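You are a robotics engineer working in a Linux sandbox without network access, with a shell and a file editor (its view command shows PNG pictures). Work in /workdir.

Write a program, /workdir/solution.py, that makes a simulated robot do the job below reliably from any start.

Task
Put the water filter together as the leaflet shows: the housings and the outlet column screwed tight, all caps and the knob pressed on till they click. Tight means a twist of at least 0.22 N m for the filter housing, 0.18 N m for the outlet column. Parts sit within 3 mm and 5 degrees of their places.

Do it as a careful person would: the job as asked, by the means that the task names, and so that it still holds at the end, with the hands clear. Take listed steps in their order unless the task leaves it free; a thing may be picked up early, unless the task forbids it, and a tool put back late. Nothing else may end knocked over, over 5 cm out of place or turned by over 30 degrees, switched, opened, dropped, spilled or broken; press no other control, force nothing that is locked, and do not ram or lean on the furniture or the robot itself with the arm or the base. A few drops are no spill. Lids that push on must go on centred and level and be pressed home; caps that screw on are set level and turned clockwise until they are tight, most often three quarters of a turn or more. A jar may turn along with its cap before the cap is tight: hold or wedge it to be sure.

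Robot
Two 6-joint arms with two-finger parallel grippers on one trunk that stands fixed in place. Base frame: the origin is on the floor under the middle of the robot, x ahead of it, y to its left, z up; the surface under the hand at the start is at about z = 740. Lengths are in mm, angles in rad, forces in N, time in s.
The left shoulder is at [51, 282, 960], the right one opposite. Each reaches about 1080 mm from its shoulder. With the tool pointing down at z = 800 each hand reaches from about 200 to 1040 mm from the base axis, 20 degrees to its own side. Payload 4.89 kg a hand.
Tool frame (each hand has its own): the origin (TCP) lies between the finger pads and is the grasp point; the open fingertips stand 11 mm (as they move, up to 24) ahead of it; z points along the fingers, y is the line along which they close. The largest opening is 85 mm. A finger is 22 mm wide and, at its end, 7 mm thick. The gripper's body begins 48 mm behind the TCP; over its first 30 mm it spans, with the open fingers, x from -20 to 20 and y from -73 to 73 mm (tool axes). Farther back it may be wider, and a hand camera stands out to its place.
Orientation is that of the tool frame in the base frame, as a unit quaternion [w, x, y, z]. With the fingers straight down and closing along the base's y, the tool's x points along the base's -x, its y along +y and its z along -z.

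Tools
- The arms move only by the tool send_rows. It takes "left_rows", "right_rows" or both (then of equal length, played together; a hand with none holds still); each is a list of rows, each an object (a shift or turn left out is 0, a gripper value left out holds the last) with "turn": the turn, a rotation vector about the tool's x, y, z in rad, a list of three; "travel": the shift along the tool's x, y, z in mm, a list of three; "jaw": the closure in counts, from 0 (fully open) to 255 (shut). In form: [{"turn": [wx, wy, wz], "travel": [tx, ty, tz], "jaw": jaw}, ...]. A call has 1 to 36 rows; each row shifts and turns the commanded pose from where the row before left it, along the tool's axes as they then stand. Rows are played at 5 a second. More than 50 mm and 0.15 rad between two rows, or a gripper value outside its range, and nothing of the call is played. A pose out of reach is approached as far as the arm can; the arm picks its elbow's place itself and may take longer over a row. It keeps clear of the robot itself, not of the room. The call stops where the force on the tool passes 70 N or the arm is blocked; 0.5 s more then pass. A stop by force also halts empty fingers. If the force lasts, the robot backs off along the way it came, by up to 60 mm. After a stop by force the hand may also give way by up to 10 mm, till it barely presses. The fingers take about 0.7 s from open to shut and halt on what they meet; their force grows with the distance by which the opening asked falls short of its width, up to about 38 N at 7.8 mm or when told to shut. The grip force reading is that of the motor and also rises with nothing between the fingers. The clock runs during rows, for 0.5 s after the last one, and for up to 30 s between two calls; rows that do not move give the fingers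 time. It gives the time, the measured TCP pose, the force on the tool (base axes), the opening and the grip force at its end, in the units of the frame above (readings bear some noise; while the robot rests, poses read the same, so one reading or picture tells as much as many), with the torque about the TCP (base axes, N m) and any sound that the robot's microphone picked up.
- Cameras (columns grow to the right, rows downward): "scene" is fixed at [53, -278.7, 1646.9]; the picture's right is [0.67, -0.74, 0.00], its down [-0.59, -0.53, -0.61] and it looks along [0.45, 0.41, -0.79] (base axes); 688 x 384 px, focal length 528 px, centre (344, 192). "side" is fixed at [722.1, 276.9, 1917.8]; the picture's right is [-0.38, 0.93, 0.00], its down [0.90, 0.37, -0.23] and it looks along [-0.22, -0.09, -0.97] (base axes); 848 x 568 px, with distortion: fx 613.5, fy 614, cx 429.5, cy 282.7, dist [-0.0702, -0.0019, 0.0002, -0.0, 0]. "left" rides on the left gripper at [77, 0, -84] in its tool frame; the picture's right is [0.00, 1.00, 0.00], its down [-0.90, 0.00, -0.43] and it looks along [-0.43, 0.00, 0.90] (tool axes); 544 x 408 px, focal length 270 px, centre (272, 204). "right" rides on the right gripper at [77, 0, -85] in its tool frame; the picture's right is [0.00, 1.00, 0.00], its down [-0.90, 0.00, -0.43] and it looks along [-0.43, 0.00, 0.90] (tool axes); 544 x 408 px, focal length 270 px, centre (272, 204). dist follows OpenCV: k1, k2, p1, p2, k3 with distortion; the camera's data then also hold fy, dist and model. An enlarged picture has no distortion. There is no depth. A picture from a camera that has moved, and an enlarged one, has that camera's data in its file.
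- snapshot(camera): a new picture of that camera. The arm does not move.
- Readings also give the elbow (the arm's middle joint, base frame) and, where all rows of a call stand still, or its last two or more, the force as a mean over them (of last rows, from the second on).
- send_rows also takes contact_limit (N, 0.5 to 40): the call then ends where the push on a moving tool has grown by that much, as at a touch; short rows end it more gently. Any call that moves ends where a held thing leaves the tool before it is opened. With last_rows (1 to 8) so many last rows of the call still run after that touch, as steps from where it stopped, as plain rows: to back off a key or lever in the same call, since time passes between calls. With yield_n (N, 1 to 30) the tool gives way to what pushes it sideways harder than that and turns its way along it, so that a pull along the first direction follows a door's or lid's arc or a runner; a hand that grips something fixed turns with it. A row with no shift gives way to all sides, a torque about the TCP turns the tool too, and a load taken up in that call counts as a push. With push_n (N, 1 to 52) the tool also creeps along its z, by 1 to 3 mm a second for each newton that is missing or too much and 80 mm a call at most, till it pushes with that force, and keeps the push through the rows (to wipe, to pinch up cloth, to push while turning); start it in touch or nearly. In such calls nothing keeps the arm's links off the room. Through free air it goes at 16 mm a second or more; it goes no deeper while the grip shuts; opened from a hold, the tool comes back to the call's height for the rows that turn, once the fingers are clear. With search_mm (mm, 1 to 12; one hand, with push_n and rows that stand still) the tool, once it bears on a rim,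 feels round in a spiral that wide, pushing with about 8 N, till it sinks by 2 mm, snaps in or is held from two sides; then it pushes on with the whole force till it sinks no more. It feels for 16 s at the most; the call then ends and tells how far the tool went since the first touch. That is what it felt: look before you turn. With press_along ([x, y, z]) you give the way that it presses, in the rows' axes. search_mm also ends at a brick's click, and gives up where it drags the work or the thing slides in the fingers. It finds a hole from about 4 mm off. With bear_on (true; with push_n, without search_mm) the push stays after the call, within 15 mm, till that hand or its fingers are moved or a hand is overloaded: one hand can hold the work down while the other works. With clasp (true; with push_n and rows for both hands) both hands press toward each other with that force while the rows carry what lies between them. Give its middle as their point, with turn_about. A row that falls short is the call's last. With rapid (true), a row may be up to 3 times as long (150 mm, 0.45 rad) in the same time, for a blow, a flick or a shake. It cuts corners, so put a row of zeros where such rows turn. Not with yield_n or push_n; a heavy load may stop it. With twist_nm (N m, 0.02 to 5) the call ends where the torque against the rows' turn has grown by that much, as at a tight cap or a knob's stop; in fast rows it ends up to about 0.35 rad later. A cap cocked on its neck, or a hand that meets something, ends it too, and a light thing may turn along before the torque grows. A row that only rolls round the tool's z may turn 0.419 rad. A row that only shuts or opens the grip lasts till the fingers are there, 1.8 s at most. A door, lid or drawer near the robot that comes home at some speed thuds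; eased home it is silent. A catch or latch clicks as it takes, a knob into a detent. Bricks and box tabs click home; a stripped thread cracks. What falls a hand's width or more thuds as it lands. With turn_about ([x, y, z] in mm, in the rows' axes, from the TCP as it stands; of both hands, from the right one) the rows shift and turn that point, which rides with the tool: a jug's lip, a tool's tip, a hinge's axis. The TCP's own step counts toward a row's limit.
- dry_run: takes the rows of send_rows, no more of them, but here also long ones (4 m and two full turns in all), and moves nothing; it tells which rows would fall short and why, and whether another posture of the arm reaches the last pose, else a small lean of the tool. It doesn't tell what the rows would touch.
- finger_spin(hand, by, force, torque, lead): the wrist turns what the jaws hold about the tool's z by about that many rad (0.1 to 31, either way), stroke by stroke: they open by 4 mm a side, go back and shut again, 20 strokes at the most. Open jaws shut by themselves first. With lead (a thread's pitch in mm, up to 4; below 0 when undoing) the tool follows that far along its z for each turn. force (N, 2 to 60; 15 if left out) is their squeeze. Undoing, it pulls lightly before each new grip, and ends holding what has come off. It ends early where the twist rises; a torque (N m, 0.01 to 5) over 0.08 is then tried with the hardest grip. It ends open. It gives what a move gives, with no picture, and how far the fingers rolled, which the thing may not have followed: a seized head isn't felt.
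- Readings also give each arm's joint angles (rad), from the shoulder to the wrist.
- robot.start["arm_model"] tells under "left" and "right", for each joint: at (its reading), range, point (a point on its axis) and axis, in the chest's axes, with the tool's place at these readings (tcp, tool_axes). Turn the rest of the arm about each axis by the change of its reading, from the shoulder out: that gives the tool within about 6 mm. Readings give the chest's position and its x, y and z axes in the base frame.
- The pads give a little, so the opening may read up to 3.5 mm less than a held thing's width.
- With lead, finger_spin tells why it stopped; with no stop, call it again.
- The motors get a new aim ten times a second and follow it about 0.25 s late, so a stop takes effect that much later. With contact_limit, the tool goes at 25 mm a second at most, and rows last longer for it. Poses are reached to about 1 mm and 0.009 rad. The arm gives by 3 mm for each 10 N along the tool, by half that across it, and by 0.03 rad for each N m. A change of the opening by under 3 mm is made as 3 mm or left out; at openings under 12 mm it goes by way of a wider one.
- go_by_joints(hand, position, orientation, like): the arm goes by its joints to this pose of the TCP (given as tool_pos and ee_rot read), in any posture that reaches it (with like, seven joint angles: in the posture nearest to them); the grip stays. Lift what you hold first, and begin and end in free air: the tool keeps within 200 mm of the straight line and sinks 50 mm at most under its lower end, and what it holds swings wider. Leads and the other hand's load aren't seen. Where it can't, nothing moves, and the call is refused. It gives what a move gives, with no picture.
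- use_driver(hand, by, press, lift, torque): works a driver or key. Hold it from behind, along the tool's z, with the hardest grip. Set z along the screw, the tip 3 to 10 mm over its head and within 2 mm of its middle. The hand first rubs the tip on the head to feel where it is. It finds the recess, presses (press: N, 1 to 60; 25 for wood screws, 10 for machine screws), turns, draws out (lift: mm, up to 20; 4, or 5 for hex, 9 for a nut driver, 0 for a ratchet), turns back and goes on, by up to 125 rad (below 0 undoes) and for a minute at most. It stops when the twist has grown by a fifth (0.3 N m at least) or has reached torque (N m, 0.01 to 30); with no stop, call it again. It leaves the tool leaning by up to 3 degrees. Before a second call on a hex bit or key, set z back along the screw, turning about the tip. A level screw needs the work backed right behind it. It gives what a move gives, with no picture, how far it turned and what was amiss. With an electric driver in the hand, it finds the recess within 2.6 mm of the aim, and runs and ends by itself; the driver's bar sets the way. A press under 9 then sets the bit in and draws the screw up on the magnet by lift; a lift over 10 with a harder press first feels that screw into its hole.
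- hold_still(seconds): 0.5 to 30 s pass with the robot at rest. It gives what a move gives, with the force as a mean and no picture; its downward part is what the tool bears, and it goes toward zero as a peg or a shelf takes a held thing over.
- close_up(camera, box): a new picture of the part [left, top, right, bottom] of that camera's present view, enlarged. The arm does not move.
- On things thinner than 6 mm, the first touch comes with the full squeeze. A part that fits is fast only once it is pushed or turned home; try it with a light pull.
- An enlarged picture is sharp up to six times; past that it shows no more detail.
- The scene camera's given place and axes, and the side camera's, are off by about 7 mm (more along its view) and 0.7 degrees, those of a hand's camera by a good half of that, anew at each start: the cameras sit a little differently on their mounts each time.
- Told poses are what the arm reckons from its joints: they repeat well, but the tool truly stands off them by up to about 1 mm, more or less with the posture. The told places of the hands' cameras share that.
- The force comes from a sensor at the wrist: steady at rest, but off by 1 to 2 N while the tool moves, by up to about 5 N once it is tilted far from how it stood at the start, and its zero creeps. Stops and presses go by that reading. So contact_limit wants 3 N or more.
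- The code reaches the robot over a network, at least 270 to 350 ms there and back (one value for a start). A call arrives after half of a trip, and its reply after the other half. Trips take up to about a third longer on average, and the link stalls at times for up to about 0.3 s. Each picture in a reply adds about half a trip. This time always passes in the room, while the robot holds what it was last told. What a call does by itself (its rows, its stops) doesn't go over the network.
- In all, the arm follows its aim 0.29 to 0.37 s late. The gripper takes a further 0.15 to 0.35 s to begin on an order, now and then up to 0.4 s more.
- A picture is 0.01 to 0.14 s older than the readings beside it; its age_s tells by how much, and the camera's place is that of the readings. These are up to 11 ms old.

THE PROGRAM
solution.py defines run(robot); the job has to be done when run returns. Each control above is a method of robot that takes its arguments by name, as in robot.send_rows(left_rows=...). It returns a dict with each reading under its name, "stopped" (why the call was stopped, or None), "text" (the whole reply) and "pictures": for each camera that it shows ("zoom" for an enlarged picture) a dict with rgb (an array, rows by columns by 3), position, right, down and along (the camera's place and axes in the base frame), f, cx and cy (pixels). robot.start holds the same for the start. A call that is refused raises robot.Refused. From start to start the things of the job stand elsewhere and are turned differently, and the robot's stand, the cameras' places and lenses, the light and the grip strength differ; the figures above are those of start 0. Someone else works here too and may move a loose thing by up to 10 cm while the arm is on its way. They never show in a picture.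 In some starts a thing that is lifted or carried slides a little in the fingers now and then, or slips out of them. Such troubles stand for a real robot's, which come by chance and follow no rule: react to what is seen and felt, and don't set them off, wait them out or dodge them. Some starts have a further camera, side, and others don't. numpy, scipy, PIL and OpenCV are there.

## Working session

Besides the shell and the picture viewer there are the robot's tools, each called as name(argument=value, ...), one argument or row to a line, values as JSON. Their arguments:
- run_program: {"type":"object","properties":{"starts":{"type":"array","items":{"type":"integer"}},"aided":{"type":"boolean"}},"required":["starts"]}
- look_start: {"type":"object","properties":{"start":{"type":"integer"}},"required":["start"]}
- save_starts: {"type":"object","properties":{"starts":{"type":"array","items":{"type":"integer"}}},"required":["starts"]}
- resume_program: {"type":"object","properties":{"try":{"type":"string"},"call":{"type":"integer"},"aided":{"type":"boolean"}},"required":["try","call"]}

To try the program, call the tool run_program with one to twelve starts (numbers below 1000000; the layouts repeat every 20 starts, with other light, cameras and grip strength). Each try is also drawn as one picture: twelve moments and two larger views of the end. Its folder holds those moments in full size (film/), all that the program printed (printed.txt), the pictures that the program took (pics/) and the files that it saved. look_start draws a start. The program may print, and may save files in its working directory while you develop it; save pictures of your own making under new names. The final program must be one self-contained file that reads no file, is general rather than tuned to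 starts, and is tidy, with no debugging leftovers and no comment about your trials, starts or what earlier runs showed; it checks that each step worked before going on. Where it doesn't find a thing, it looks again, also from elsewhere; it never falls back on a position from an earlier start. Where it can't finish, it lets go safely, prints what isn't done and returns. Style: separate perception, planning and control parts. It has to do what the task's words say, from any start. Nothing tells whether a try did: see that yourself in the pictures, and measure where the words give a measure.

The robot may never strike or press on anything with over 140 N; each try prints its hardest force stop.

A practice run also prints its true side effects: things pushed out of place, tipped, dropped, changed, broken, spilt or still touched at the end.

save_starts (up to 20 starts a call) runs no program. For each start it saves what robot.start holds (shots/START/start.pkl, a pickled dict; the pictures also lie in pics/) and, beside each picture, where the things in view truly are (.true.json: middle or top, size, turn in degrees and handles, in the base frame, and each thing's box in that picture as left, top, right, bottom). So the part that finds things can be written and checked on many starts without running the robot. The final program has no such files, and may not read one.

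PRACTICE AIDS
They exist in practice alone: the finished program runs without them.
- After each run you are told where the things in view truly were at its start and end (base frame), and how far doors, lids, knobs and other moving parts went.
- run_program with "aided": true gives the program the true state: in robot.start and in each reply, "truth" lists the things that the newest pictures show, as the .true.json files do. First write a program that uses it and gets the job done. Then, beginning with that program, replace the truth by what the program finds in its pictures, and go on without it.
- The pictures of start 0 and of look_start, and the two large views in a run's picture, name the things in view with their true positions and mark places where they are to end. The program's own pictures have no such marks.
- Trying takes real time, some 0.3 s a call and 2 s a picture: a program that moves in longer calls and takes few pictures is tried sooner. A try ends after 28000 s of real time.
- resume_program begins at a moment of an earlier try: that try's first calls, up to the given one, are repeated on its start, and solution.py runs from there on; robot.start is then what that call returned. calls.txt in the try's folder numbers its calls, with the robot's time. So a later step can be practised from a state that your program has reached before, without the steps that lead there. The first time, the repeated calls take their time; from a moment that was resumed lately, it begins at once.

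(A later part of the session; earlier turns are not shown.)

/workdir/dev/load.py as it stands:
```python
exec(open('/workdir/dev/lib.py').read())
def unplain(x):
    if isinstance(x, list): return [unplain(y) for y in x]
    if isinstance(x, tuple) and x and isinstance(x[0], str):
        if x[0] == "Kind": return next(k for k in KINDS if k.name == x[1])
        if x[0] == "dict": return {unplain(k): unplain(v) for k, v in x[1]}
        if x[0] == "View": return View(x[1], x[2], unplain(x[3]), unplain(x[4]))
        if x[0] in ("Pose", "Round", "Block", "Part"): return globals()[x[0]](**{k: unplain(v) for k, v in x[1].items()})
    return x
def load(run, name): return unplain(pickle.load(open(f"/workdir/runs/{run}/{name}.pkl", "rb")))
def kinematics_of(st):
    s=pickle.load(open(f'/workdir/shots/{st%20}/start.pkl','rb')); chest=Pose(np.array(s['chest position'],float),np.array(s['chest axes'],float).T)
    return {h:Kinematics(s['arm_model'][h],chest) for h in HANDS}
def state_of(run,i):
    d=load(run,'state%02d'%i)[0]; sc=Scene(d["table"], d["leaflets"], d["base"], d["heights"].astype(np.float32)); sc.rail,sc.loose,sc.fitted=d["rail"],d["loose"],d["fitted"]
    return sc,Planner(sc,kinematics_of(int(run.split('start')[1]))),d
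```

```bash
cd /workdir && cat src/50_job.py
```

```text
# ======================================================================================
# Control: the job
# ======================================================================================

NEAR_ROW, FAR_ROW = (380.0, 0.26), (600.0, 0.12)
MOST_ATTEMPTS = 12
SNAP_FORCE = 36.0
LEAST_SCORE, SURE_SCORE = 0.25, 0.45


def hands_by_side(point):
    return HANDS[::-1] if point[1] < -120 else HANDS


class Job:
    def __init__(self, robot):
        self.arms = {hand: Arm(robot, hand) for hand in HANDS}
        chest = Pose(np.array(robot.start["chest position"], float), np.array(robot.start["chest axes"], float).T)
        self.kinematics = {hand: Kinematics(robot.start["arm_model"][hand], chest) for hand in HANDS}
        self.scene = self.planner = self.tone = self.busy = None
        self.last_seen, self.mistaken = {}, []
        self.searches, self.least_support = 0, LEAST_SUPPORT

    # ---- getting about ----

    def travel(self, arm, goal, opening=None, without=None):
        body = loaded_skin(*arm.load) if arm.load else hand_skin(round(max(arm.opening, opening or 0.0)))
        try:
            legs = self.planner.route(arm.hand, arm.aim, goal, body, without)
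        except NoWay:
            legs = None
        if legs is None or not arm.follow(legs, opening):
            self.planner.shunned.append((arm.hand, goal))
            raise Setback(f"the {arm.hand} arm did not get there: {arm.stopped or 'the way is barred'}")

    def park(self, arm):
        self.travel(arm, self.planner.rest[arm.hand])

    def use(self, hand):
        """The arm of that hand, once the other is out of its way."""
        if self.busy not in (None, hand):
            self.park(self.arms[self.busy])
        self.busy = hand
        return self.arms[hand]

    # ---- finding things ----

    def overview(self):
        """Wide views of the whole table, from high over it."""
        def view_from(arm, row, y, roll=0.0):
            x, pitch = row
            arm.move(Pose(np.array([x, y, SURVEY_Z]), turn((roll, 0, 0)) @ tool_rotation(0, pitch)), 45.0)
            return arm.look()

        left, right = self.arms.values()
        views = [view_from(right, row, y) for row, y in ((NEAR_ROW, -80), (FAR_ROW, -80), (FAR_ROW, -330), (NEAR_ROW, -330))]
        inner = [view_from(left, row, 200) for row in (FAR_ROW, NEAR_ROW)]
        table = Survey(inner, {"left": table_tone(inner)}).table_top()
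        y = min(480.0, table.at.p[1] + table.half[1] - 200)
        return views + inner + [view_from(left, row, y, 0.2) for row in (NEAR_ROW, FAR_ROW)]

    def calibration_views(self, arm):
        """Close views of the boss nearest to the arm, with the wrist turned, from two heights."""
        shoulder = self.kinematics[arm.hand].points[0]
        bosses = [self.scene.base.to_world((x, 0, BOSS_TOP)) for x in BOSS_X]
        boss = bosses[1] if arm.hand == "left" else min(bosses, key=lambda p: flat_distance(p, shoulder))
        stations = []
        for heights, yaws in (((960, 930), (-1.5, 0, 1.5)), ((860, 885, 905), (1.5, 0, -1.5))):
            options = [[Pose(at_height(boss, z), tool_rotation(yaw)) for yaw in yaws] for z in heights]
            options = [[pose for pose, room in zip(poses, self.planner.clearance(arm.hand, poses, hand_skin(85))[0])
                        if room > 12] for poses in options]
            views = []
            for pose in max(options, key=len):
                self.travel(arm, pose)
                views += [arm.look(boss, size) for size in ((72, 200) if pose.p[2] > 920 else (72,))]
            stations.append(views)
        return stations

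    def survey(self):
        """Finds the table and the base, calibrates the cameras on the base, then finds the parts."""
        views = self.overview()
        self.tone = {hand: table_tone([view for view in views if view.hand == hand]) for hand in HANDS}
        survey = Survey(views, self.tone)
        table = survey.table_top()
        fit = survey.base(within(table, 0), BASE_MODEL)
        if fit is None or fit.support < LEAST_SUPPORT:
            raise NoWay("the filter's base is not to be seen")
        base = fit.pose
        survey.ignore(placed([SLAB], base))
        leaflets = survey.leaflets(table)
        self.scene = Scene(table, leaflets, base, survey.heights(table, leaflets + placed([SLAB], base)))
        self.planner, self.busy = Planner(self.scene, self.kinematics), "left"
        for hand in ("right", "left"):
            arm = self.use(hand)
            own = [view for view in views if view.hand == hand]
            arm.correction, base = calibrate(self.calibration_views(arm) + [[view] for view in own], base)
            for view in own:
                view.pose = view.told @ arm.correction
        survey = Survey(views, self.tone)
        table = survey.table_top()
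        survey.ignore(placed([SLAB], base))
        leaflets = survey.leaflets(table)
        parts, heights = survey.kit(table, base, leaflets)
        self.scene = self.planner.scene = Scene(table, leaflets, base, heights)
        self.scene.add_kit(parts, heights)

    def look_round(self, points):
        """Wide views of the table round the points, each by a hand that gets there."""
        views = []
        for point in points:
            for hand in hands_by_side(point):
                pose = self.planner.viewpoint(hand, point)
                if pose is not None:
                    views += self.look_from(hand, pose)
                    break
        return views

    def look_from(self, hand, pose, *zoom):
        """A list with the view from that tool pose; it is empty if the hand does not get there."""
        with contextlib.suppress(Setback):
            arm = self.use(hand)
            self.travel(arm, pose, None if arm.load else FULL_OPENING)
            return [arm.look(*zoom)]
        return []

    def inspect(self, guess):
        """What close views from several sides make of a part that wide views have hinted at."""
        kind, (middle, size) = guess.kind, close_view(guess)
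        options = [(hand, self.planner.standpoints(hand, middle)) for hand in hands_by_side(middle)]
        hand, poses = max(options, key=lambda option: len(option[1]))
        views = [view for pose in poses for view in self.look_from(hand, pose, middle, 1.3 * size + 30)]
        return Search(views, self.tone, kind, self.scene).made_out(guess) if views else guess

    def search(self, kind):
        """Looks for a part that is not where it was: first round that place, then all over the table.

        Each search takes its views from somewhat other places than the one before.
        """
        near, table = self.last_seen.get(kind, self.scene.base.p), self.scene.table
        across = np.arange(self.scene.left_wall - 200, -450, -260)
        rounds = ([near + (dx, dy, 0) for dx, dy in ((70, 90), (-90, 0), (70, -90))],
                  [np.array([table.at.p[0] + dx, y, TABLE_Z]) for y in across for dx in (-170, 110)])
        views, found, shift = [], [], 60.0 * heading(2.4 * self.searches) * (self.searches > 0)
        self.searches += 1
        for points, reach in zip(rounds, (260.0, 2000.0)):
            views += self.look_round(np.array(points) + shift)
            expected = within(table, -10) * ramp(np.linalg.norm(GRID - at_height(near, TABLE_Z), axis=2), reach + 60, reach)
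            expected *= np.where(self.scene.relief.heights > 45, 0.5, 1.0)
            guesses = Search(views, self.tone, kind, self.scene).guesses(expected) if views else []
            for guess in sorted((guess for guess in guesses if guess.score > 0.1), key=self.credit, reverse=True)[:3]:
                found.append(self.inspect(guess))
                if self.credit(found[-1]) > SURE_SCORE:
                    self.scene.loose.append(at_rest(found[-1]))
                    return
        found = [part for part in found if part.score > LEAST_SCORE]
        if found:
            self.scene.loose.append(at_rest(max(found, key=self.credit)))

    def credit(self, part):
        """A part's score, less for each time that such a part was taken to be at that place and was not."""
        doubts = sum(other.kind is part.kind and flat_distance(other.middle, part.middle) < 12 for other in self.mistaken)
        return part.score * 0.75 ** doubts

    def strike_off(self, part):
        self.scene.loose.remove(part)
        self.mistaken.append(part)
        self.last_seen[part.kind] = part.middle

    def accepts(self, fit):
        """Whether a fit is good enough. Edges may be faint, so each refusal lowers the bar for the rest of the step."""
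        if fit.support >= self.least_support:
            return True
        self.least_support = max(0.8 * self.least_support, LEAST_SUPPORT / 2)
        return False

    def sight(self, arm, part):
        """Measures a loose part from over it; one that is not there is struck off."""
        kind = part.kind
        view = arm.look(*close_view(part))
        fit = fit_part(part, [view], 10.0, self.scene.things(part))
        if not self.accepts(fit):
            self.strike_off(part)
            raise Setback(f"the {kind.name} is not where it was")
        part.pose = fit.pose
        if kind.socket and abs(part.pose.axis[2]) > 0.6:
            standing = part if part.pose.axis[2] > 0 else part.upended
            part.pose = (standing.upended if shows_socket(view, standing) else standing).pose

    def sight_load(self, arm):
        """Measures how the part lies in the fingers; tells whether it was made out."""
        kind = arm.load[0]
        if not self.grips(arm):
            raise Slip(f"the {kind.name} has slipped out")
        size = 150 if kind is SPOUT else math.hypot(2 * kind.radius, 0.7 * kind.height) + 22
        fit = fit_held(arm.look(arm.carried.middle, size), arm.pose, kind, arm.grasp)
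        if not self.accepts(fit):
            return False
        arm.load = kind, fit.pose
        return True

    def sight_seated(self, arm, step):
        """The fit of the step's part on its guide."""
        seat = seat_pose(self.scene.base, step, step.seat)
        self.hover_over(arm, Part(step.kind, seat.shifted(UP * (step.rest - step.seat))))
        return fit_seated(arm.look(*close_view(Part(step.kind, seat))), step.kind, seat, self.scene.things())

    def sight_guide(self, arm, step):
        """The base's pose as the guide of this step shows it; None if the guide is not where it was."""
        base, stack = self.scene.base, self.scene.assembly(step.x)
        view = arm.look(seat_pose(base, step, step.entry).p, 2 * step.guide.radius + 50)
        others = placed([piece for piece in self.scene.assembly() if all(piece is not own for own in stack)], base)
        whole, guide = fit_guide(view, base, stack, step.guide, others + arm.carried.pieces)
        if not self.accepts(whole) or flat_distance(whole.pose.p, base.p) > 5:
            return None
        self.scene.base = Pose(at_height(whole.pose.p, TABLE_Z), base.R)
        return Pose(at_height(guide.p, TABLE_Z), base.R)

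    def find_base(self):
        """Looks for the base round where it was."""
        near, views = self.scene.base.p, []
        allowed = np.linalg.norm(GRID - at_height(near, TABLE_Z), axis=2) < 220
        for offsets in (((40, 90), (40, -90)), ((-90, 0), (140, 0))):
            views += self.look_round([near + (dx, dy, 0) for dx, dy in offsets])
            fit = Survey(views, self.tone).base(allowed, self.scene.assembly()) if views else None
            if fit is not None and fit.support >= LEAST_SUPPORT:
                self.scene.base = Pose(at_height(fit.pose.p, TABLE_Z), fit.pose.R)
                return
        raise Setback("the filter's base is not to be seen")

    # ---- handling ----

    @staticmethod
    def grips(arm):
        return -4.5 < arm.opening - grip_width(*arm.load) < 3

    def roll_out(self, arm, nudge):
        """Rolls a part out of a tight place, each stroke ending before its top leaves the fingertips."""
        part, thought, rolled = nudge.part, nudge.part.middle, 0.0
        self.travel(arm, nudge.start.shifted(UP * RAISE), 50.0)
        self.sight(arm, part)
        arm.set_opening(0.0)
        start = nudge.start.shifted(nudge.way * (nudge.way @ (part.middle - thought)) + UP * 8)
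        while rolled < ROLL:
            overlap = min(nudge.overlap + rolled, FINGER_WIDTH - 2)
            arm.move(start.shifted(nudge.way * (nudge.overlap + rolled - overlap)), 15.0)
            if not arm.lower(12.0, 4.0, 2.0):
                break
            stroke = min(overlap - 1, ROLL - rolled + 0.1)
            arm.move(arm.aim.shifted(nudge.way * 2 * stroke), 3.0)
            arm.rise(8.0)
            rolled += stroke
        arm.rise(RAISE)
        self.scene.loose.remove(part)
        self.last_seen[part.kind] = part.middle + nudge.way * rolled

    def take(self, arm, transfer):
        """Picks the part up; tells False if it stands so far from where it was thought that a new plan is needed."""
        part, kind, rise = transfer.part, transfer.part.kind, approach_rise(transfer.part)
        self.travel(arm, transfer.pick.shifted(UP * rise), transfer.opening)
        self.sight(arm, part)
        pick = min(tools_for(kind, part.pose, transfer.hold), key=lambda tool: angle_between(tool, transfer.pick), default=None)
        if pick is None or flat_distance(pick.p, transfer.pick.p) > 6 or angle_between(pick, transfer.pick) > 0.3:
            return False
        arm.move(pick.shifted(UP * rise))
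        if arm.lower(rise, 10.0, 5.0) and arm.pose.p[2] > pick.p[2] + 2.5:
            self.strike_off(part)
            self.planner.shunned.append((arm.hand, pick))
            arm.rise(rise)
            raise Setback(f"the fingers met something on the way to the {kind.name}")
        deeper = (0.4 + 4 * part.pose.lean) * (kind is SEAL)
        if kind.is_ring and arm.lower(arm.pose.p[2] - pick.p[2] + 4.5, 5.0, 2.0):
            pick, deeper = Pose(at_height(pick.p, max(arm.pose.p[2] + SEAL.tips, pick.p[2] - 1.5)), pick.R), 0.0
        arm.settle(pick.shifted(-UP * deeper), 0.7 if kind.holder else 1.3, within_height=0.4 if kind.is_ring else 1.5)
        off = arm.pose.inverse() @ pick
        arm.grasp = Pose(off.p * (1, 0, 1), turn(turn_of(off.R) * (0, 1, 0))) @ transfer.hold
        arm.set_opening(kind.width - kind.squash if kind.squash else 0.0)
        arm.load, arm.heard = (kind, arm.grasp), ""
        if not self.grips(arm):
            arm.load = None
            arm.set_opening(transfer.opening)
            self.strike_off(part)
            arm.rise(rise)
            raise Setback(f"the fingers missed the {kind.name}")
        self.scene.loose.remove(part)
        self.mistaken = [other for other in self.mistaken if other.kind is not kind]
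        self.last_seen[kind] = part.middle
        arm.rise(RAISE)
        return True

    def carry(self, arm, goal):
        """Takes the held part there, and keeps in mind where it would have fallen."""
        kind, hold = arm.load
        start = arm.carried.middle
        try:
            self.travel(arm, goal)
        finally:
            end = Part(kind, arm.pose @ hold).middle
            self.last_seen[kind] = end if arm.stopped else (start + end) / 2

    def release(self, arm, spare=11.0):
        width, arm.load = grip_width(*arm.load), None
        arm.set_opening(width + spare)

    def hover_over(self, arm, part):
        """Brings the open hand over a part that it has let go of; tells how far over its grasp it then is."""
        tool = min(tools_for(part.kind, part.pose, arm.grasp), key=lambda option: angle_between(option, arm.aim))
        self.travel(arm, tool.shifted(UP * approach_rise(part)), max(part.kind.width + 14, 36.0))
        return approach_rise(part)

    def put_down(self, arm, place, anyhow=False):
        """Stands or lays the held part on the table at a planned tool pose; anyhow, on whatever is there."""
        kind, planned = arm.load
        goal = place @ planned
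        self.carry(arm, place.shifted(UP * RAISE))
        self.sight_load(arm)
        hold = arm.load[1]
        rotation = turn_onto(place.R @ hold.axis, goal.axis) @ place.R
        place = Pose(goal.p - rotation @ hold.p, rotation)
        self.last_seen[kind] = goal.p
        arm.move(place.shifted(UP * RAISE))
        arm.lower(RAISE - 10, 8.0, 5.0) or arm.lower(15.0, 5.0, 2.5)
        part = arm.carried
        if part.level > 8 and not anyhow:
            self.planner.shunned_spots.append(part.middle)
            arm.rise(RAISE)
            raise Setback(f"something is in the way of the {kind.name}")
        self.release(arm, 16.0)
        self.scene.loose.append(Part(kind, Pose(at_height(part.pose.p, goal.p[2]), goal.R)))
        arm.rise(RAISE + 20)

    def insert(self, arm, step, base):
        """Brings the held part onto its guide and down as far as it goes lightly; tells whether it went on.

        A seal is held by its wall, so it goes only as far as to where the inner finger touches the boss.
        """
        kind, hold = arm.load
        seat = seat_pose(base, step, step.entry + 4)
        rotation = seat.R @ hold.R.T if kind is SPOUT else turn_onto(arm.aim.R @ hold.axis, UP) @ arm.aim.R
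        start = Pose(seat.p - rotation @ hold.p, rotation)
        if kind is SEAL:
            start = start.shifted(UP * max(step.entry + 5 - fingertip_height(start, kind), 0.0))
        arm.move(Pose(at_height(start.p, arm.aim.p[2]), rotation))
        if not arm.lower(arm.aim.p[2] - start.p[2], 8.0, 5.0):
            arm.settle(start, 0.35, hold.p)
            arm.lower(arm.pose.p[2] - start.p[2] + step.entry + 4 - step.rest + 3.5)
        if kind is SEAL:
            return fingertip_height(arm.pose, kind) < step.entry + 3.0
        depth = min((step.entry - step.rest) / 2, 6.0)
        if step.entry - depth < self.foot(arm) < step.entry + 2.5 and not kind.is_ring:
            arm.push(10.0, 1.0, search_mm=3)
        elif step.fixing == "slide" and self.foot(arm) > step.seat + 2:
            arm.push(14.0, 1.0 + (self.foot(arm) - step.seat) / 14)
        return self.foot(arm) < (step.seat + 8 if step.fixing == "slide" else step.entry - depth)

    @staticmethod
    def foot(arm):
        return arm.carried.pose.p[2] - TABLE_Z

    def press(self, arm, step, force, side=0.0):
        """Presses on the part's top with the shut fingertips; tells how far over its seat it then stands."""
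        touch = self.planner.touch(arm.hand, step, arm.aim, side)
        self.travel(arm, touch.shifted(UP * 30), 0.0)
        arm.settle(touch.shifted(UP * 30), 0.6 if step.is_pierced else 2.0)
        if arm.lower(36.0, 5.0) and force:
            arm.push(force, 2.0)
            arm.rise(6.0)
            arm.lower(16.0, 5.0, 2.0)
        height = arm.pose.p[2] - touch.p[2]
        arm.rise(30.0)
        return height

    def mount(self, arm, step):
        """Brings the held part onto its guide."""
        for _ in range(4):
            cost, place = self.planner.best_mount(arm.hand, step, arm.load[1], None)
            if not np.isfinite(cost):
                break
            hover = place.shifted(UP * hover_rise(step, arm.load[1], self.planner.stack_top(step)))
            self.carry(arm, hover)
            if not self.sight_load(arm) or step.fixing == "screw" and not along_tool(arm.load[1]):
                raise Setback(f"the {step.kind.name} has slid in the fingers")
            base = self.sight_guide(arm, step)
            self.last_seen[step.kind] = arm.carried.middle
            if base is None:
                self.find_base()
                self.use(arm.hand)
                continue
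            try:
                if self.insert(arm, step, base):
                    return
            except Slip:
                arm.move(Pose(at_height(arm.aim.p, hover.p[2]), arm.aim.R))
                return
            arm.move(Pose(at_height(arm.aim.p, hover.p[2]), arm.aim.R), 15.0)
        raise Setback(f"the {step.kind.name} does not go on")

    # ---- fixing a part that is on its guide; each tells False if the part is not there after all ----

    def snap(self, arm, step):
        """Presses a cap on till it clicks."""
        if arm.load:
            arm.push(SNAP_FORCE, 2.4)
            self.release(arm)
            arm.rise(RAISE)
        height = self.press(arm, step, 0.0 if "snap" in arm.heard else 45.0)
        if height > 2.0:
            arm.heard = ""
            raise Setback(f"the {step.kind.name} is not home")
        return height > -2.5

    def screw(self, arm, step):
        """Turns the part on its thread until it is tight; one that binds early is undone and taken off."""
        kind, turns = step.kind, (step.rest - step.seat + 1) / step.lead * 2 * math.pi
        if not arm.load:
            fit = self.sight_seated(arm, step)
            if not self.accepts(fit):
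                return False
            arm.lower(self.hover_over(arm, Part(kind, fit.pose)), 10.0, 5.0)
        arm.load = None
        tight = any(arm.spin(by, step.lead, step.torque) for by in (min(turns, 30.0), 5.0, 5.0, 5.0))
        arm.rise(RAISE)
        height = self.press(arm, step, 0.0)
        if tight and height > 2.5:
            stuck = Part(kind, seat_pose(self.scene.base, step, step.seat + height))
            arm.lower(self.hover_over(arm, stuck), 10.0, 5.0)
            arm.spin(-min(turns, 30.0), -step.lead, 1.5 * step.torque)
            arm.set_opening(0.0)
            arm.load = kind, arm.grasp
            arm.rise(self.planner.stack_top(step) + 22 - self.foot(arm), 10.0)
            self.recover()
            return False
        if not tight and height > -2.5:
            raise Setback(f"the {kind.name} is not tight")
        return tight

    def let_go(self, arm, step):
        """Lets a part slide or drop to its seat, and presses it down until it is seen there.

        One that stays high counts as loose again.
        """
        kind, seat, pressed_home = step.kind, seat_pose(self.scene.base, step, step.seat), False
        if arm.load:
            self.release(arm, 8.0 if kind.aside else 11.0)
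            arm.rise(RAISE)
        for presses_left in (3, 2, 1, 0):
            fit = self.sight_seated(arm, step)
            level = fit.pose.p[2] < seat.p[2] + 2.4 and fit.pose.lean < 0.065
            if level and fit.support >= (LEAST_SUPPORT if pressed_home else SURE_SUPPORT):
                return kind is not SPOUT or self.aim_spout(arm, seat, fit.pose)
            if fit.support < LEAST_SUPPORT / 2 or not presses_left:
                break
            height = self.press(arm, step, 14.0, yaw_of(-fit.pose.R[:, 0] if kind is SPOUT else -fit.pose.axis))
            if height < -2.5:
                return False
            pressed_home = height < 2.0
        if fit.support >= LEAST_SUPPORT:
            self.scene.loose.append(at_rest(Part(kind, fit.pose)))
        return False

    def aim_spout(self, arm, seat, pose):
        """Turns the seated spout to its bearing with a finger on either side of its arm, and feels that it is there."""
        for _ in range(3):
            arc = self.planner.swing(arm.hand, seat, wrap(yaw_of(pose.R[:, 0]) - yaw_of(seat.R[:, 0])))
            self.travel(arm, arc[0].shifted(UP * RAISE), SWING_OPENING)
            felt = False
            if not arm.lower(RAISE, 5.0, 5.0):
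                arm.set_opening(SPOUT_ARM + 3)
                arm.follow([arc])
                arm.settle(arc[-1], 0.5)
                arm.set_opening(SPOUT_ARM - 2.5)
                felt = arm.opening > SPOUT_ARM - 1.3
                arm.set_opening(SWING_OPENING)
            arm.rise(RAISE)
            if felt:
                return True
            pose = self.inspect(Part(SPOUT, seat)).pose
            self.use(arm.hand)
        raise Setback("the spout does not point to the front")

    # ---- the steps ----

    def recover(self):
        """Leaves the hand empty: a part that is still held is put on a free spot or, failing that, on what is under it."""
        arm = self.arms[self.busy]
        for anyhow in (False, False, True):
            if arm.load and self.grips(arm):
                with contextlib.suppress(Setback, NoWay):
                    self.sight_load(arm)
                    self.put_down(arm, self.planner.setting_down(arm.hand, *arm.load, arm.pose.p), anyhow)
        with contextlib.suppress(Setback):
            if arm.load and self.grips(arm):
                arm.lower(arm.carried.level + 5, 5.0, 5.0)
                self.last_seen[arm.load[0]] = arm.carried.middle
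            if arm.load:
                self.release(arm)
                arm.rise(RAISE)

    def fetch(self, step):
        """Takes a part one transfer on; tells whether it is then on its guide."""
        if not self.scene.loose_of(step.kind):
            raise (Setback if self.searches < 3 else NoWay)(f"the {step.kind.name} is not to be seen")
        move = self.planner.next_move(step, self.busy)
        arm = self.use(move.hand)
        if isinstance(move, Nudge):
            self.roll_out(arm, move)
        elif self.take(arm, move):
            if not move.staged:
                self.mount(arm, step)
                return True
            self.put_down(arm, move.place)
        return False

    def do(self, step):
        fix = {"snap": self.snap, "screw": self.screw}.get(step.fixing, self.let_go)
        on_guide, self.planner.shunned = False, []
        self.searches, self.least_support = 0, LEAST_SUPPORT
        for _ in range(MOST_ATTEMPTS):
            try:
                if not on_guide and self.scene.lacks(step.kind):
                    self.search(step.kind)
                if ring := self.scene.lies_seated(step):
                    self.scene.loose.remove(ring)
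                    break
                on_guide = on_guide or self.fetch(step)
                on_guide = on_guide and fix(self.arms[self.busy], step)
                if on_guide:
                    break
            except Setback as setback:
                print(f"Trying again: {setback}.")
                if not on_guide:
                    self.recover()
        else:
            raise NoWay(f"the {step.kind.name} could not be fitted")
        self.scene.fitted.append(Part(step.kind, seat_pose(Pose(np.zeros(3)), step, step.seat)))

    def withdraw(self):
        """Lets go of what is held and takes the hand clear of the work."""
        if self.planner is not None:
            with contextlib.suppress(Setback, NoWay):
                self.recover()
            with contextlib.suppress(Setback, NoWay):
                self.park(self.arms[self.busy])
```

```bash
cd /workdir && cat src/32_plan.py
```

```text
SURVEY_Z = 1100.0
GRIP_DEPTH = 14.0
RAISE, ROLL = 48.0, 17.0
SWING_OPENING = 46.0
MOST_TILT = 1.0
YAWS = np.arange(24) * math.pi / 12
SMALL_PITCHES = (0.0, 0.2, -0.2, 0.35, -0.35)
STEEP_PITCHES = (0.5, -0.5, 0.65, -0.65, 0.8, -0.8, 0.95, -0.95)
FOLDED_ELBOW = 2.66


class NoWay(Exception):
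    """The planner finds no way to do what is asked."""


def tool_rotation(yaw, pitch=0.0):
    return turn(UP * yaw) @ turn((0.0, pitch, 0.0)) @ DOWN


@functools.cache
def hand_skin(opening):
    return skin(hand_model(opening))


def grip_width(kind, hold):
    """What the fingers close on: the part's width or, if they hold it by its ends, its height."""
    return kind.height if abs(hold.axis[1]) > 0.8 else kind.width


def loaded_skin(kind, hold):
    return np.r_[hand_skin(round(grip_width(kind, hold))), skin(placed(kind.model, hold))]


def hold_for(kind, pitch, spin, floors):
    """The pose of a part in the frame of a tool that leans by pitch from the part's downward axis.

    floors are (lean, gap): with the part leaning so, the fingertips stay that far over its lowest point.
    """
    slant = abs(math.sin(pitch))
    crossing = (1 - slant) * (kind.tips + GRIP_DEPTH) + slant * max(kind.tips, kind.height / 2)
    depth = min(GRIP_DEPTH, (crossing - kind.tips) / math.cos(pitch)) if abs(pitch) < 0.5 else GRIP_DEPTH
    if abs(pitch) > 2.0:
        crossing = kind.height - crossing
    for lean, gap in floors:
        tilt = min(abs(wrap(pitch + lean)), abs(wrap(pitch - lean)), MOST_TILT)
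        over_floor = np.interp(lean, (0, math.pi / 2, math.pi), (crossing, kind.radius, kind.height - crossing))
        depth = min(depth, (over_floor - gap - 11 * math.sin(tilt)) / math.cos(tilt))
    rotation = tool_rotation(spin, pitch)
    tcp = UP * crossing + rotation[:, 2] * (depth - tip_reach(kind.width)) + rotation[:, 1] * kind.aside
    return Pose(tcp, rotation).inverse()


def holds_by_ends(kind):
    """The poses of a lying part in the frame of a tool that comes from above and closes on its ends."""
    tcp = np.array([min(GRIP_DEPTH, kind.radius - 5) - tip_reach(kind.height), 0.0, kind.height / 2])
    return [Pose(tcp, np.array([[0.0, 0.0, 1.0], [side, 0.0, 0.0], [0.0, side, 0.0]])).inverse() for side in (1, -1)]


def tools_for(kind, pose, hold):
    """The tool poses, fingers closing about level and not tilted too far, that hold a part so at that pose."""
    if kind is SPOUT:
        rotations = [pose.R]
    elif abs(pose.axis[2]) > 0.75:
        sense = math.copysign(1.0, pose.axis[2])
        rotations = [turn_onto(UP, sense * pose.axis) @ turn(UP * yaw) @ (np.eye(3) if sense > 0 else DOWN) for yaw in YAWS]
    else:
        rotations = [turn(UP * (yaw_of(pose.axis) + flip)) @ turn((0.0, sign * pose.lean, 0.0)) @ turn(UP * roll)
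                     for flip, sign in ((0, 1), (math.pi, -1)) for roll in (0.0, 0.15, -0.15, 0.28, -0.28)]
    tools = [Pose(pose.p, rotation) @ hold.inverse() for rotation in rotations]
    return [tool for tool in tools if -tool.axis[2] >= math.cos(MOST_TILT)]


def along_tool(hold):
    """Whether a held part's axis lies so close to the tool's that the wrist can turn it."""
    return hold.axis[2] < -math.cos(0.04) and flat_distance(hold.p - hold.axis * hold.p[2] / hold.axis[2], (0, 0)) < 3.0


def fingertip_height(tool, kind):
    """How far over the table the lowest point of the fingers is, while they hold such a part."""
    return tool.to_world(hand_skin(round(kind.width)))[:, 2].min() - TABLE_Z


def fingertips_at(point, pitch):
    """The tool poses, leaning by pitch, at which the lowest edge of the shut fingertips is at the point."""
    edge = Pose(np.array([11.0 * np.sign(pitch), 0, -tip_reach(0.0)]))
    return [Pose(point, tool_rotation(yaw, pitch)) @ edge for yaw in YAWS]


def close_view(part):
    """The middle and the size of a picture that shows a part closely."""
    if part.kind is SPOUT:
        return part.pose.to_world((40.0, 0.0, 20.0)), 150.0
    return part.middle, 1.1 * math.hypot(2 * part.kind.radius, part.kind.height) + 30


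def sweep(start, end, extra_turn=0.0, step=45.0, bulge=np.zeros(3)):
    """Poses after start up to end, a row apart; extra_turn about the vertical takes the long way round."""
    swing = wrap(yaw_of(end.R[:, 1]) - yaw_of(start.R[:, 1])) + extra_turn
    rest = turn_of(start.R.T @ turn(-UP * swing) @ end.R)
    length = np.linalg.norm(end.p - start.p) + math.pi * np.linalg.norm(bulge)
    count = math.ceil(max(length / step, (abs(swing) + np.linalg.norm(rest)) / 0.14, 1e-3))
    return [Pose(start.p + share * (end.p - start.p) + math.sin(math.pi * share) * bulge,
                 turn(UP * share * swing) @ start.R @ turn(share * rest)) for share in np.arange(1, count + 1) / count]


def approach_rise(part):
    """How far over its grasp the open hand waits, so that the fingertips clear the part's top."""
    return max(RAISE, abs(part.pose.axis[2]) * (part.kind.height - part.kind.tips) + 20)


def descent(start, end):
    """Poses straight down to end, closer together at the heights where things stand."""
    between = Pose(at_height(end.p, np.clip(TABLE_Z + TALLEST_THING + 50, end.p[2], start.p[2])), end.R)
    return sweep(start, between) + sweep(between, end, step=16.0)


def hover_rise(step, hold, stack_top):
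    """How far over its seat a held part waits, so that the camera sees past it to the guide."""
    camera_height = (hold.inverse() @ CAMERA).p[2]
    needed = step.kind.radius + min(step.guide.radius, 8.0) + 2
    sight = 30.0 if step.kind is SEAL else min(camera_height * needed / (CAMERA.p[0] - needed), 85.0)
    return max(step.entry + sight, stack_top + 22) - step.seat


@dataclass
class Transfer:
    """Taking a part with one hand to its seat or, if staged, to a free spot from where it gets there."""
    hand: str
    part: Part
    hold: Pose
    pick: Pose
    opening: float
    cost: float
    place: Pose = None
    staged: bool = False


@dataclass
class Nudge:
    """Rolling a lying part out of a tight place under the shut fingertips; they reach over its top by overlap."""
    hand: str
    part: Part
    start: Pose
    way: np.ndarray
    overlap: float


class Planner:
    """Plans for one arm at a time, with the other at its rest. shunned holds what has proved to be blocked."""

    def __init__(self, scene, kinematics):
        self.scene, self.kinematics, self.shunned, self.shunned_spots = scene, kinematics, [], []
        self.rest = {"left": Pose(np.array([330.0, min(520.0, scene.left_wall - 230), SURVEY_Z]), DOWN),
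                     "right": Pose(np.array([330.0, -480.0, SURVEY_Z]), DOWN)}
        self.other_arm = {hand: kinematics[other].solids(self.rest[other], 30.0) for hand, other in (HANDS, HANDS[::-1])}

    def clearance(self, hand, poses, body, without=None):
        """For each tool pose the room round the body's points and the arm (below 0 out of reach), and the joints."""
        positions, rotations = np.array([pose.p for pose in poses]), np.array([pose.R for pose in poses])
        joints, easy, links = self.kinematics[hand].solve(positions, rotations)
        room = np.full(len(poses), -50.0)
        if easy.any():
            points = positions[easy, None] + np.einsum("nij,mj->nmi", rotations[easy], body)
            starts, ends = links[easy, :, :1], links[easy, :, 1:]
            spheres, radii = starts + np.linspace(0, 1, 7)[:, None] * (ends - starts), LINK_RADII[:, None]
            things, ground = self.scene.obstacles(without), self.scene.ground()
            stand, other_arm = self.scene.ROBOT_STAND, self.other_arm[hand]
            over_ground = distance_to(ground, points, 25.0).min(1)
            room[easy] = np.min([
                distance_to(things + stand + other_arm, points, 25.0).min(1),
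                np.where(over_ground > 0.2, distance_to(ground, points + UP * 6, 25.0).min(1), -1),
                (distance_to(things + ground + stand[:1], spheres[:, :5], 100.0) - radii[:5]).min((1, 2)) - 6,
                (distance_to(other_arm, spheres, 120.0) - radii).min((1, 2)) - 24,
                distance_to_line(points[:, ::4], starts[:, -1], ends[:, -1]).min(1) - LINK_RADII[-1] - 20], axis=0)
        return room, joints

    def costs(self, hand, tools, rises, opening, without=None):
        """How awkward it is to come straight down to each tool pose; infinite where it cannot be done."""
        poses = [tool.shifted(UP * rise) for tool in tools for rise in rises]
        room, joints = self.clearance(hand, poses, hand_skin(round(opening)), without)
        room, roll = room.reshape(len(tools), -1).min(1), joints[::len(rises), 5]
        fold = np.maximum(joints[::len(rises), 2] - FOLDED_ELBOW, 0)
        slant = np.abs([tool.R[2, 1] for tool in tools])
        blocked = [sum(whose == hand and flat_distance(pose.p, tool.p) < 30 and angle_between(pose, tool) < 0.4
                       for whose, pose in self.shunned) for tool in tools]
        cost = 0.2 * (10 - np.minimum(room, 10)) + 0.12 * roll ** 2 + 12 * fold + 4 * slant + 5 * np.array(blocked)
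        return np.where(room >= 2.0, cost, np.inf)

    def best_pick(self, hand, part, hold):
        """Cost, tool pose and opening of the best way to take a part with this hold."""
        tools, best = tools_for(part.kind, part.pose, hold), (np.inf, None, None)
        for spare, penalty in ((14.0 if part.kind.aside else 20.0, 0.0), (9.0, 0.7)):
            if tools and best[0] > penalty + 0.5:
                opening = grip_width(part.kind, hold) + spare
                costs = penalty + self.costs(hand, tools, (0, 15, 30, approach_rise(part)), opening, part)
                best = min(best, (costs.min(), tools[costs.argmin()], opening), key=lambda option: option[0])
        return best

    def stack_top(self, step):
        return max(piece.at.p[2] + piece.span[1] for piece in self.scene.assembly(step.x))

    def best_mount(self, hand, step, hold, without):
        """Cost and tool pose of the best way to bring a part with this hold to its seat."""
        seat = seat_pose(self.scene.base, step, step.seat)
        tools, top = tools_for(step.kind, seat, hold), hover_rise(step, hold, self.stack_top(step))
        hides_guide = step.kind is SPOUT and abs(yaw_of(hold.R[:, 0])) < 0.35
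        if hides_guide or not tools:
            return np.inf, None
        lowest = step.entry + 4 - fingertip_height(tools[0], step.kind) if step.kind.is_ring else 0.0
        rises = np.linspace(lowest, top, 2 + int((top - lowest) / 25))
        costs = self.costs(hand, tools, rises, step.kind.width + 11, without)
        guide = seat_pose(self.scene.base, step, step.entry).p
        others = [piece for piece in self.scene.things(without) if flat_distance(piece.at.p, guide) > 1]
        for i in np.flatnonzero(np.isfinite(costs)):
            sight = np.linspace(guide, (tools[i] @ CAMERA).p + UP * top, 30)
            costs[i] += 0.25 * (10 - np.clip(distance_to(others, sight).min(), -10, 10))
        return costs.min(), tools[costs.argmin()]

    @staticmethod
    def holds(part, pitches, put_lean=None):
        on_rail = part.kind.is_ring and abs(part.level - part.kind.rest) < 2
        floors = [(part.pose.lean, -5.0 if on_rail else 1.0)]
        floors += [(put_lean, -1.0)] if put_lean is not None and not part.kind.is_ring else []
        spins = [side + swing for side in (0, math.pi) for swing in (0, -0.5, 0.5)] if part.kind is SPOUT else [0.0]
        return [(pitch, hold_for(part.kind, pitch, spin, floors)) for pitch in pitches for spin in spins]

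    def direct(self, step, part, hand_costs):
        """The best transfer that takes a roughly upright part straight to its seat, or None."""
        best = None
        pitches = (0.0,) if step.fixing == "screw" else SMALL_PITCHES
        for hand, (pitch, hold) in itertools.product(HANDS, self.holds(part, pitches) if part.pose.lean < 0.6 else ()):
            cost = hand_costs[hand] + (15 if part.kind.is_ring else 6) * abs(pitch)
            if best is None or cost + 0.5 < best.cost:
                pick_cost, pick, opening = self.best_pick(hand, part, hold)
                mount_cost, place = self.best_mount(hand, step, hold, part) if pick else (np.inf, None)
                if cost + pick_cost + mount_cost < (best.cost if best else np.inf):
                    best = Transfer(hand, part, hold, pick, opening, cost + pick_cost + mount_cost, place)
        return best

    def hold_tiers(self, part, lean):
        """Lists of (penalty, hold) with which a part can be put down at that lean, the usual ones first."""
        kind, halfway = part.kind, (part.pose.lean + lean) / 2

        def pitched(offsets):
            return [(3 * abs(offset), hold) for offset in offsets for sign in ((1, -1) if halfway > 0.2 else (1,))
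                    for _, hold in self.holds(part, (sign * (halfway + offset),), lean)]

        if abs(part.pose.lean - lean) > 0.4:
            yield pitched((0.0, 0.17, -0.17))
            yield pitched((0.35, -0.35))
            return
        yield pitched(SMALL_PITCHES)
        shifts = [(side * 6.0, 0.0, 0.0) for side in (-1, 1)]
        yield [(1 + penalty, hold.shifted(shift)) for penalty, hold in pitched(SMALL_PITCHES[:3]) for shift in shifts]
        if lean and kind.height > 50:
            yield [(1 + penalty, hold.shifted(hold.axis * share * kind.height))
                   for penalty, hold in pitched(SMALL_PITCHES[:3]) for share in (0.22, 0.44)]
        if lean and kind.height < 75:
            yield [(1.0, hold.shifted(shift)) for hold in holds_by_ends(kind) for shift in [np.zeros(3)] + shifts]
        yield pitched(STEEP_PITCHES)

    def picks(self, part, hand_costs, lean):
        """The ways to take a part so that it can be put down upright (lean 0) or on its side, the best first."""
        picks = []
        for tier in self.hold_tiers(part, lean):
            for hand, (penalty, hold) in itertools.product(HANDS, tier):
                cost, pick, opening = self.best_pick(hand, part, hold)
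                if pick:
                    picks.append(Transfer(hand, part, hold, pick, opening, cost + hand_costs[hand] + penalty))
            if any(pick.cost < 2.0 for pick in picks):
                break
        return sorted(picks, key=lambda pick: pick.cost)

    def free_spots(self, kind, near, without):
        """Bare places on the table, the roomy ones close to the given points first."""
        spots = GRID[::14, ::14][within(self.scene.table, 55 + kind.radius)[::14, ::14]]
        solids = self.scene.things(without) + self.scene.ground()[1:]
        solids += [rod(at_height(spot, TABLE_Z), at_height(spot, TABLE_Z + 60), 70.0) for spot in self.shunned_spots]
        room = np.min([distance_to(solids, spots + UP * height, 120.0) for height in (8, 60)], axis=0) - kind.radius
        detour = sum(np.linalg.norm((spots - point)[:, :2], axis=1) for point in near)
        detour += 5 * np.maximum(70 - room, 0) + 2 * np.maximum(spots[:, 1] - self.scene.left_wall + 260, 0)
        return [spots[i] for i in np.argsort(detour) if room[i] > 22]

    def best_put(self, hand, kind, pose, hold, without):
        """Cost and tool pose of the best way to put a held part down at that pose."""
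        tools = tools_for(kind, pose, hold)
        if not tools:
            return np.inf, None
        lowest = max(3.0, 2 - fingertip_height(tools[0], kind)) if kind.is_ring else 3.0
        costs = self.costs(hand, tools, (lowest, 25, RAISE + 20), grip_width(kind, hold) + 16, without)
        return costs.min(), tools[costs.argmin()]

    def staged(self, step, part, hand_costs, lean, spots):
        """The best transfer that puts a part on one of the spots, so that it gets on from there; or None."""
        kind, best = part.kind, None
        picks = self.picks(part, hand_costs, lean)[:6]
        yaws = (0.0, math.pi, math.pi / 2, -math.pi / 2) if lean or kind is SPOUT else (0.0,)
        for rank, (spot, yaw) in enumerate(itertools.product(spots[:8] + spots[8:120:4], yaws)):
            if not picks or best and best.cost < picks[0].cost + 1.0 + 0.25 * rank / len(yaws):
                break
            there = Part(kind, resting(kind, spot, lean, yaw))
            if distance_to(self.scene.things(part) + self.scene.ground()[1:], skin(there.pieces)).min() < 20:
                continue
            for pick in picks:
                put_cost, place = self.best_put(pick.hand, kind, there.pose, pick.hold, part)
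                if put_cost < 3.0:
                    with self.scene.supposing([part], [there]), contextlib.suppress(NoWay):
                        onward = self.picks(there, hand_costs, 0.0) if lean else [self.direct(step, there, hand_costs)]
                        cost = pick.cost + put_cost + (onward[0].cost / 2 if any(onward) else np.inf)
                        if cost < (best.cost if best else np.inf):
                            start, end = (pose.shifted(UP * RAISE) for pose in (pick.pick, place))
                            self.route(pick.hand, self.rest[pick.hand], start, hand_skin(round(pick.opening)), there)
                            self.route(pick.hand, start, end, loaded_skin(kind, pick.hold), there)
                            best = replace(pick, cost=cost, place=place, staged=True)
                    break
        return best

    def restaged(self, step, part, hand_costs, shun=()):
        """A transfer that stands a part up, or else lays it down, on a free spot away from the given points; or None."""
        spots = self.free_spots(part.kind, (part.middle, seat_pose(self.scene.base, step, 0.0).p), part)
        spots = [spot for spot in spots if all(flat_distance(spot, point) > 170 for point in shun)]
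        for lean in [0.0] * (part.pose.lean < 2.2) + [math.pi / 2] * (part.pose.lean > 0.7 and not part.kind.is_ring):
            fresh = [spot for spot in spots if abs(part.pose.lean - lean) > 0.4 or flat_distance(spot, part.middle) > 60]
            if option := self.staged(step, part, hand_costs, lean, fresh):
                return option
        return None

    def onward(self, step, hand_costs):
        """A transfer that brings a part for this step to its seat, or nearer to it; or None."""
        goal = seat_pose(self.scene.base, step, 0.0).p
        parts = sorted(self.scene.loose_of(step.kind), key=lambda part: flat_distance(part.middle, goal))
        options = [option for part in parts if (option := self.direct(step, part, hand_costs))]
        if options:
            return min(options, key=lambda option: option.cost)
        return next((option for part in parts if (option := self.restaged(step, part, hand_costs))), None)

    def clearing(self, step, hand_costs):
        """A transfer that puts aside a part that stands in this step's way, or None."""
        points = [seat_pose(self.scene.base, step, 0.0).p] + [part.middle for part in self.scene.loose_of(step.kind)]

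        def gap(part):
            return min(flat_distance(part.middle, point) for point in points) - part.middle[2] + TABLE_Z

        near = sorted((part for part in self.scene.loose if part.kind is not step.kind and gap(part) < 110), key=gap)
        for count in range(1, len(near) + 1):
            with self.scene.supposing(near[:count], []):
                helps = self.onward(step, hand_costs) or any(map(self.nudge, self.scene.loose_of(step.kind)))
            for part in near[:count][::-1] if helps else ():
                its_step = [other for other in leaflet_steps() if other.kind is part.kind][-1]
                if option := self.restaged(its_step, part, hand_costs, points):
                    return option
        return None

    def nudge(self, part):
        """A way to roll a lying part to where there is more room round it, or None."""
        solids, body = self.scene.things(part) + self.scene.ground()[1:], skin(part.pieces)
        body = body[body[:, 2] > part.middle[2] - 1]
        ways = [side * heading(yaw_of(part.pose.axis) + math.pi / 2) for side in (-1, 1)]
        way = max(ways, key=lambda way: distance_to(solids, body + way * ROLL).mean())
        if abs(part.pose.axis[2]) > 0.3 or not self.scene.is_on_table(part.middle + way * 80):
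            return None
        top = part.middle + UP * (part.kind.radius + tip_reach(0.0))
        for overlap, hand in itertools.product((20.0, 14.0, 9.0, 6.0, 3.5), HANDS):
            tools = [Pose(top + way * (FINGER_WIDTH / 2 - overlap), tool_rotation(yaw_of(way) + flip)) for flip in (0.0, math.pi)]
            costs = sum(self.costs(hand, [tool.shifted(way * along) for tool in tools], (0, 20, RAISE), 0.0, part)
                        for along in (0.0, 14.0 + overlap))
            if np.isfinite(costs.min()):
                return Nudge(hand, part, tools[costs.argmin()], way, overlap)
        return None

    def next_move(self, step, busy_hand):
        """The transfer or nudge that takes this step on."""
        hand_costs = {hand: 0.0 if hand == busy_hand else 0.4 for hand in HANDS}
        move = self.onward(step, hand_costs) or next(filter(None, map(self.nudge, self.scene.loose_of(step.kind))), None)
        move = move or self.clearing(step, hand_costs)
        if move is None:
            raise NoWay(f"no grasp reaches the {step.kind.name}")
        return move

    def setting_down(self, hand, kind, hold, near):
        """A tool pose that stands a held part, or else lays it or stands it on its top, on a free spot."""
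        spots = self.free_spots(kind, (near,), None)
        spots = spots[:40] + spots[40::8]
        for lean, yaw in [(0.0, 0.0)] + [(math.pi / 2, yaw) for yaw in YAWS[:12:3]] + [(math.pi, 0.0)]:
            options = [self.best_put(hand, kind, resting(kind, spot, lean, yaw), hold, None) for spot in spots]
            costs = [cost + 0.04 * rank for rank, (cost, _) in enumerate(options)]
            if np.isfinite(costs).any():
                return options[np.argmin(costs)][1]
        raise NoWay(f"no free spot for the {kind.name}")

    def touch(self, hand, step, tool, side):
        """A pose near the tool's at which the shut fingertips lie on the seated part.

        That is at its middle or, if the guide stands out there, beside the guide toward side.
        """
        top = seat_pose(self.scene.base, step, step.seat + step.kind.height).p
        if step.is_pierced:
            options = [[Pose(top + (step.guide.radius + 12.4) * heading(side + swing) + UP * tip_reach(0.0),
                             tool_rotation(side + swing + flip)) for flip in (0.0, math.pi)]
                       for swing in (0.0, 0.4, -0.4, 0.8, -0.8, 1.6, -1.6)]
        else:
            options = [fingertips_at(top, pitch) for pitch in SMALL_PITCHES]
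        for tools in options:
            costs = self.costs(hand, tools, (18, 30, RAISE), 0.0)
            costs += 0.2 * np.array([angle_between(option, tool) for option in tools])
            if np.isfinite(costs.min()):
                return tools[costs.argmin()]
        raise NoWay(f"no room to press on the {step.kind.name}")

    def swing(self, hand, seat, askew):
        """The tool poses that take the seated spout's arm between the fingers from that far askew to its bearing."""
        bearings = [seat @ Pose(np.zeros(3), turn(UP * angle)) for angle in np.linspace(askew, 0, 2 + int(abs(askew) / 0.12))]
        for pitch in SMALL_PITCHES:
            arcs = [[bearing @ Pose(SPOUT_CREST, tool_rotation(flip, pitch)) @ Pose(UP * (8 - tip_reach(SPOUT_ARM)))
                     for bearing in bearings] for flip in (0.0, math.pi)]
            costs = [self.costs(hand, arc, (0, RAISE), SWING_OPENING).sum() for arc in arcs]
            if np.isfinite(min(costs)):
                return arcs[np.argmin(costs)]
        raise NoWay("no room to turn the spout")

    def viewpoint(self, hand, point):
        """A tool pose from which the camera has a wide view of the table round the point, or None."""
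        for back, z in ((0, 1030), (0, 1080), (70, 1030), (70, 1080), (150, 1030), (220, 1030)):
            position = (max(point[0] - back, 290), min(point[1], self.scene.left_wall - 210), z)
            pose = Pose(np.array(position, float), tool_rotation(0.0, 0.12 if back < 100 else 0.0))
            if self.clearance(hand, [pose], hand_skin(85))[0][0] > 15:
                return pose
        return None

    def standpoints(self, hand, point):
        """Up to three tool poses from which the camera sees the point from near by and from different sides."""
        options = []
        for yaw in YAWS[::2]:
            poses = [Pose(at_height(point, z) - back * heading(yaw), tool_rotation(yaw))
                     for z in point[2] + np.array([170, 220, 280]) for back in (50, 0, 110)]
            room, joints = self.clearance(hand, poses, hand_skin(85))
            eyes = [(pose @ CAMERA).p for pose in poses]
            options += [(pose, eye) for pose, eye, free, fold in zip(poses, eyes, room, joints[:, 2]) if free > 15 and fold < FOLDED_ELBOW
                        and distance_to(self.scene.things(), np.linspace(eye, point, 30)[:-2]).min() > 0][:1]
        groups = itertools.combinations(options, min(len(options), 3))
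        group = max(groups, key=lambda group: min((math.dist(a[1], b[1]) for a, b in itertools.combinations(group, 2)), default=0))
        return [pose for pose, _ in group]

    def route(self, hand, start, goal, body, without=None):
        """The legs of a clear path: up as little as will do, across, and down."""
        middle, lowest, best = (start.p + goal.p) / 2, min(start.p[2], goal.p[2]), (-1.0, None)
        inward = min(self.scene.left_wall - 330 - middle[1], 0.0)
        bulges = np.array([(0, 0, 0), (430 - middle[0], inward, 0), (600 - middle[0], inward, 0)])
        for height, bulge in itertools.product(np.arange(lowest, max(lowest + 1, 1170), 25.0), bulges):
            above = [Pose(at_height(pose.p, max(height, pose.p[2])), pose.R) for pose in (start, goal)]
            for extra_turn in (0.0, 2 * math.pi, -2 * math.pi):
                across = sweep(*above, extra_turn, bulge=bulge)
                legs = [sweep(start, above[0]), across, descent(above[1], goal)]
                poses = [start] + [pose for leg in legs for pose in leg]
                joints, easy, _ = self.kinematics[hand].solve(np.array([pose.p for pose in poses]),
                                                              np.array([pose.R for pose in poses]))
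                if easy[2:].all() and np.abs(np.diff(joints, axis=0)).max() < 1.0:
                    dense = [pose for a, b in zip([above[0]] + across, across) for pose in sweep(a, b, step=20.0)]
                    room = self.clearance(hand, dense, body, without)[0].min()
                    down = self.clearance(hand, sweep(above[1], goal, step=20.0), body, without)[0].min()
                    if down >= 1.0 and room > best[0] + 2:
                        best = room, legs
                    break
            if best[0] >= 18.0:
                break
        if best[1] is None:
            raise NoWay("no clear path")
        return best[1]
```

```bash
cd /workdir && cat dev/p1.py && (timeout 560 python3 dev/p1.py 0 1 2 3 4 5 6 7 8 9 > /tmp/p1a.txt 2>&1 & timeout 560 python3 dev/p1.py 10 11 12 13 14 15 16 17 18 19 > /tmp/p1b.txt 2>&1; wait); tail -30 /tmp/p1a.txt /tmp/p1b.txt | cut -c1-250
```

```text
import sys
exec(open('/workdir/dev/load.py').read())
args=sys.argv[1:]
def scene_of(st):
    runs=sorted(r for r in glob.glob('/workdir/runs/*_start*/state00.pkl') if int(r.split('start')[1].split('/')[0])%20==st)
    if not runs: return None,None
    sc,P,d=state_of(runs[-1].split('/')[-2],0); return sc,P.kinematics
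ang=lambda T:'%4.0f/%3.0f'%(math.degrees(wrap(yaw_of(T.R[:,1])-math.pi/2)),math.degrees(math.asin(T.R[2,0])))
def simulate(sc,K,verbose):
    P=Planner(sc,K); hand='left'; at=dict(P.rest); line=''
    for step in leaflet_steps():
        for k in range(6):
            t0=time.time()
            try:
                T=P.next_move(step,hand); (T.hand!=hand and (P.route(hand,at[hand],P.rest[hand],hand_skin(60)),at.update({hand:P.rest[hand]}))); hand=T.hand; t1=time.time()
                P.route(hand,at[hand],T.pick.shifted(UP*approach_rise(T.part)),hand_skin(round(T.opening)),T.part)
                sc.loose.remove(T.part)
                body=loaded_skin(T.part.kind,T.hold)
                goal=T.place.shifted(UP*(RAISE if T.staged else hover_rise(step,T.hold,P.stack_top(step))))
                legs=P.route(hand,T.pick.shifted(UP*RAISE),goal,body); at[hand]=goal.shifted(UP*30)
                if not T.staged: tt=P.touch(hand,step,T.place,1.0)
                if not T.staged and step.kind is SPOUT:
                    arc=P.swing(hand,seat_pose(sc.base,step,step.seat),0.1); P.route(hand,T.place.shifted(UP*48),arc[0].shifted(UP*48),hand_skin(46)); line+='('+ang(arc[0])+')'
            except NoWay as e:
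                print('   FAIL',step.kind.name,e,[p.middle.round() for p in sc.loose if p.kind is step.kind]); break
            if verbose or T.cost>4 or time.time()-t0>8 or (T.staged and step.kind is not HOUSING): print('  ',T.part.kind.name,hand,'STAGE' if T.staged else '',T.pick.p.round(),ang(T.pick),T.opening,'->',T.place.p.round(),ang(T.place),'cost %.1f'%T.cost,'z %.0f'%max(p.p[2] for p in legs[1]),'t %.1f %.1f'%(t1-t0,time.time()-t1), '')
            line+=hand[0].upper() if T.staged else hand[0]
            if not T.staged: break
            sc.loose.append(Part(T.part.kind,T.place@T.hold))
        sc.fitted.append(Part(step.kind,seat_pose(NOFIX,step,step.seat)))
    print('  ',line)
if __name__=='__main__':
  for st in map(int,args):
    t=time.time(); sc,K=scene_of(st); print('start',st)
    if sc: simulate(sc,K,len(args)==1); print('   t=%.0f'%(time.time()-t))tail: option used in invalid context -- 3
```

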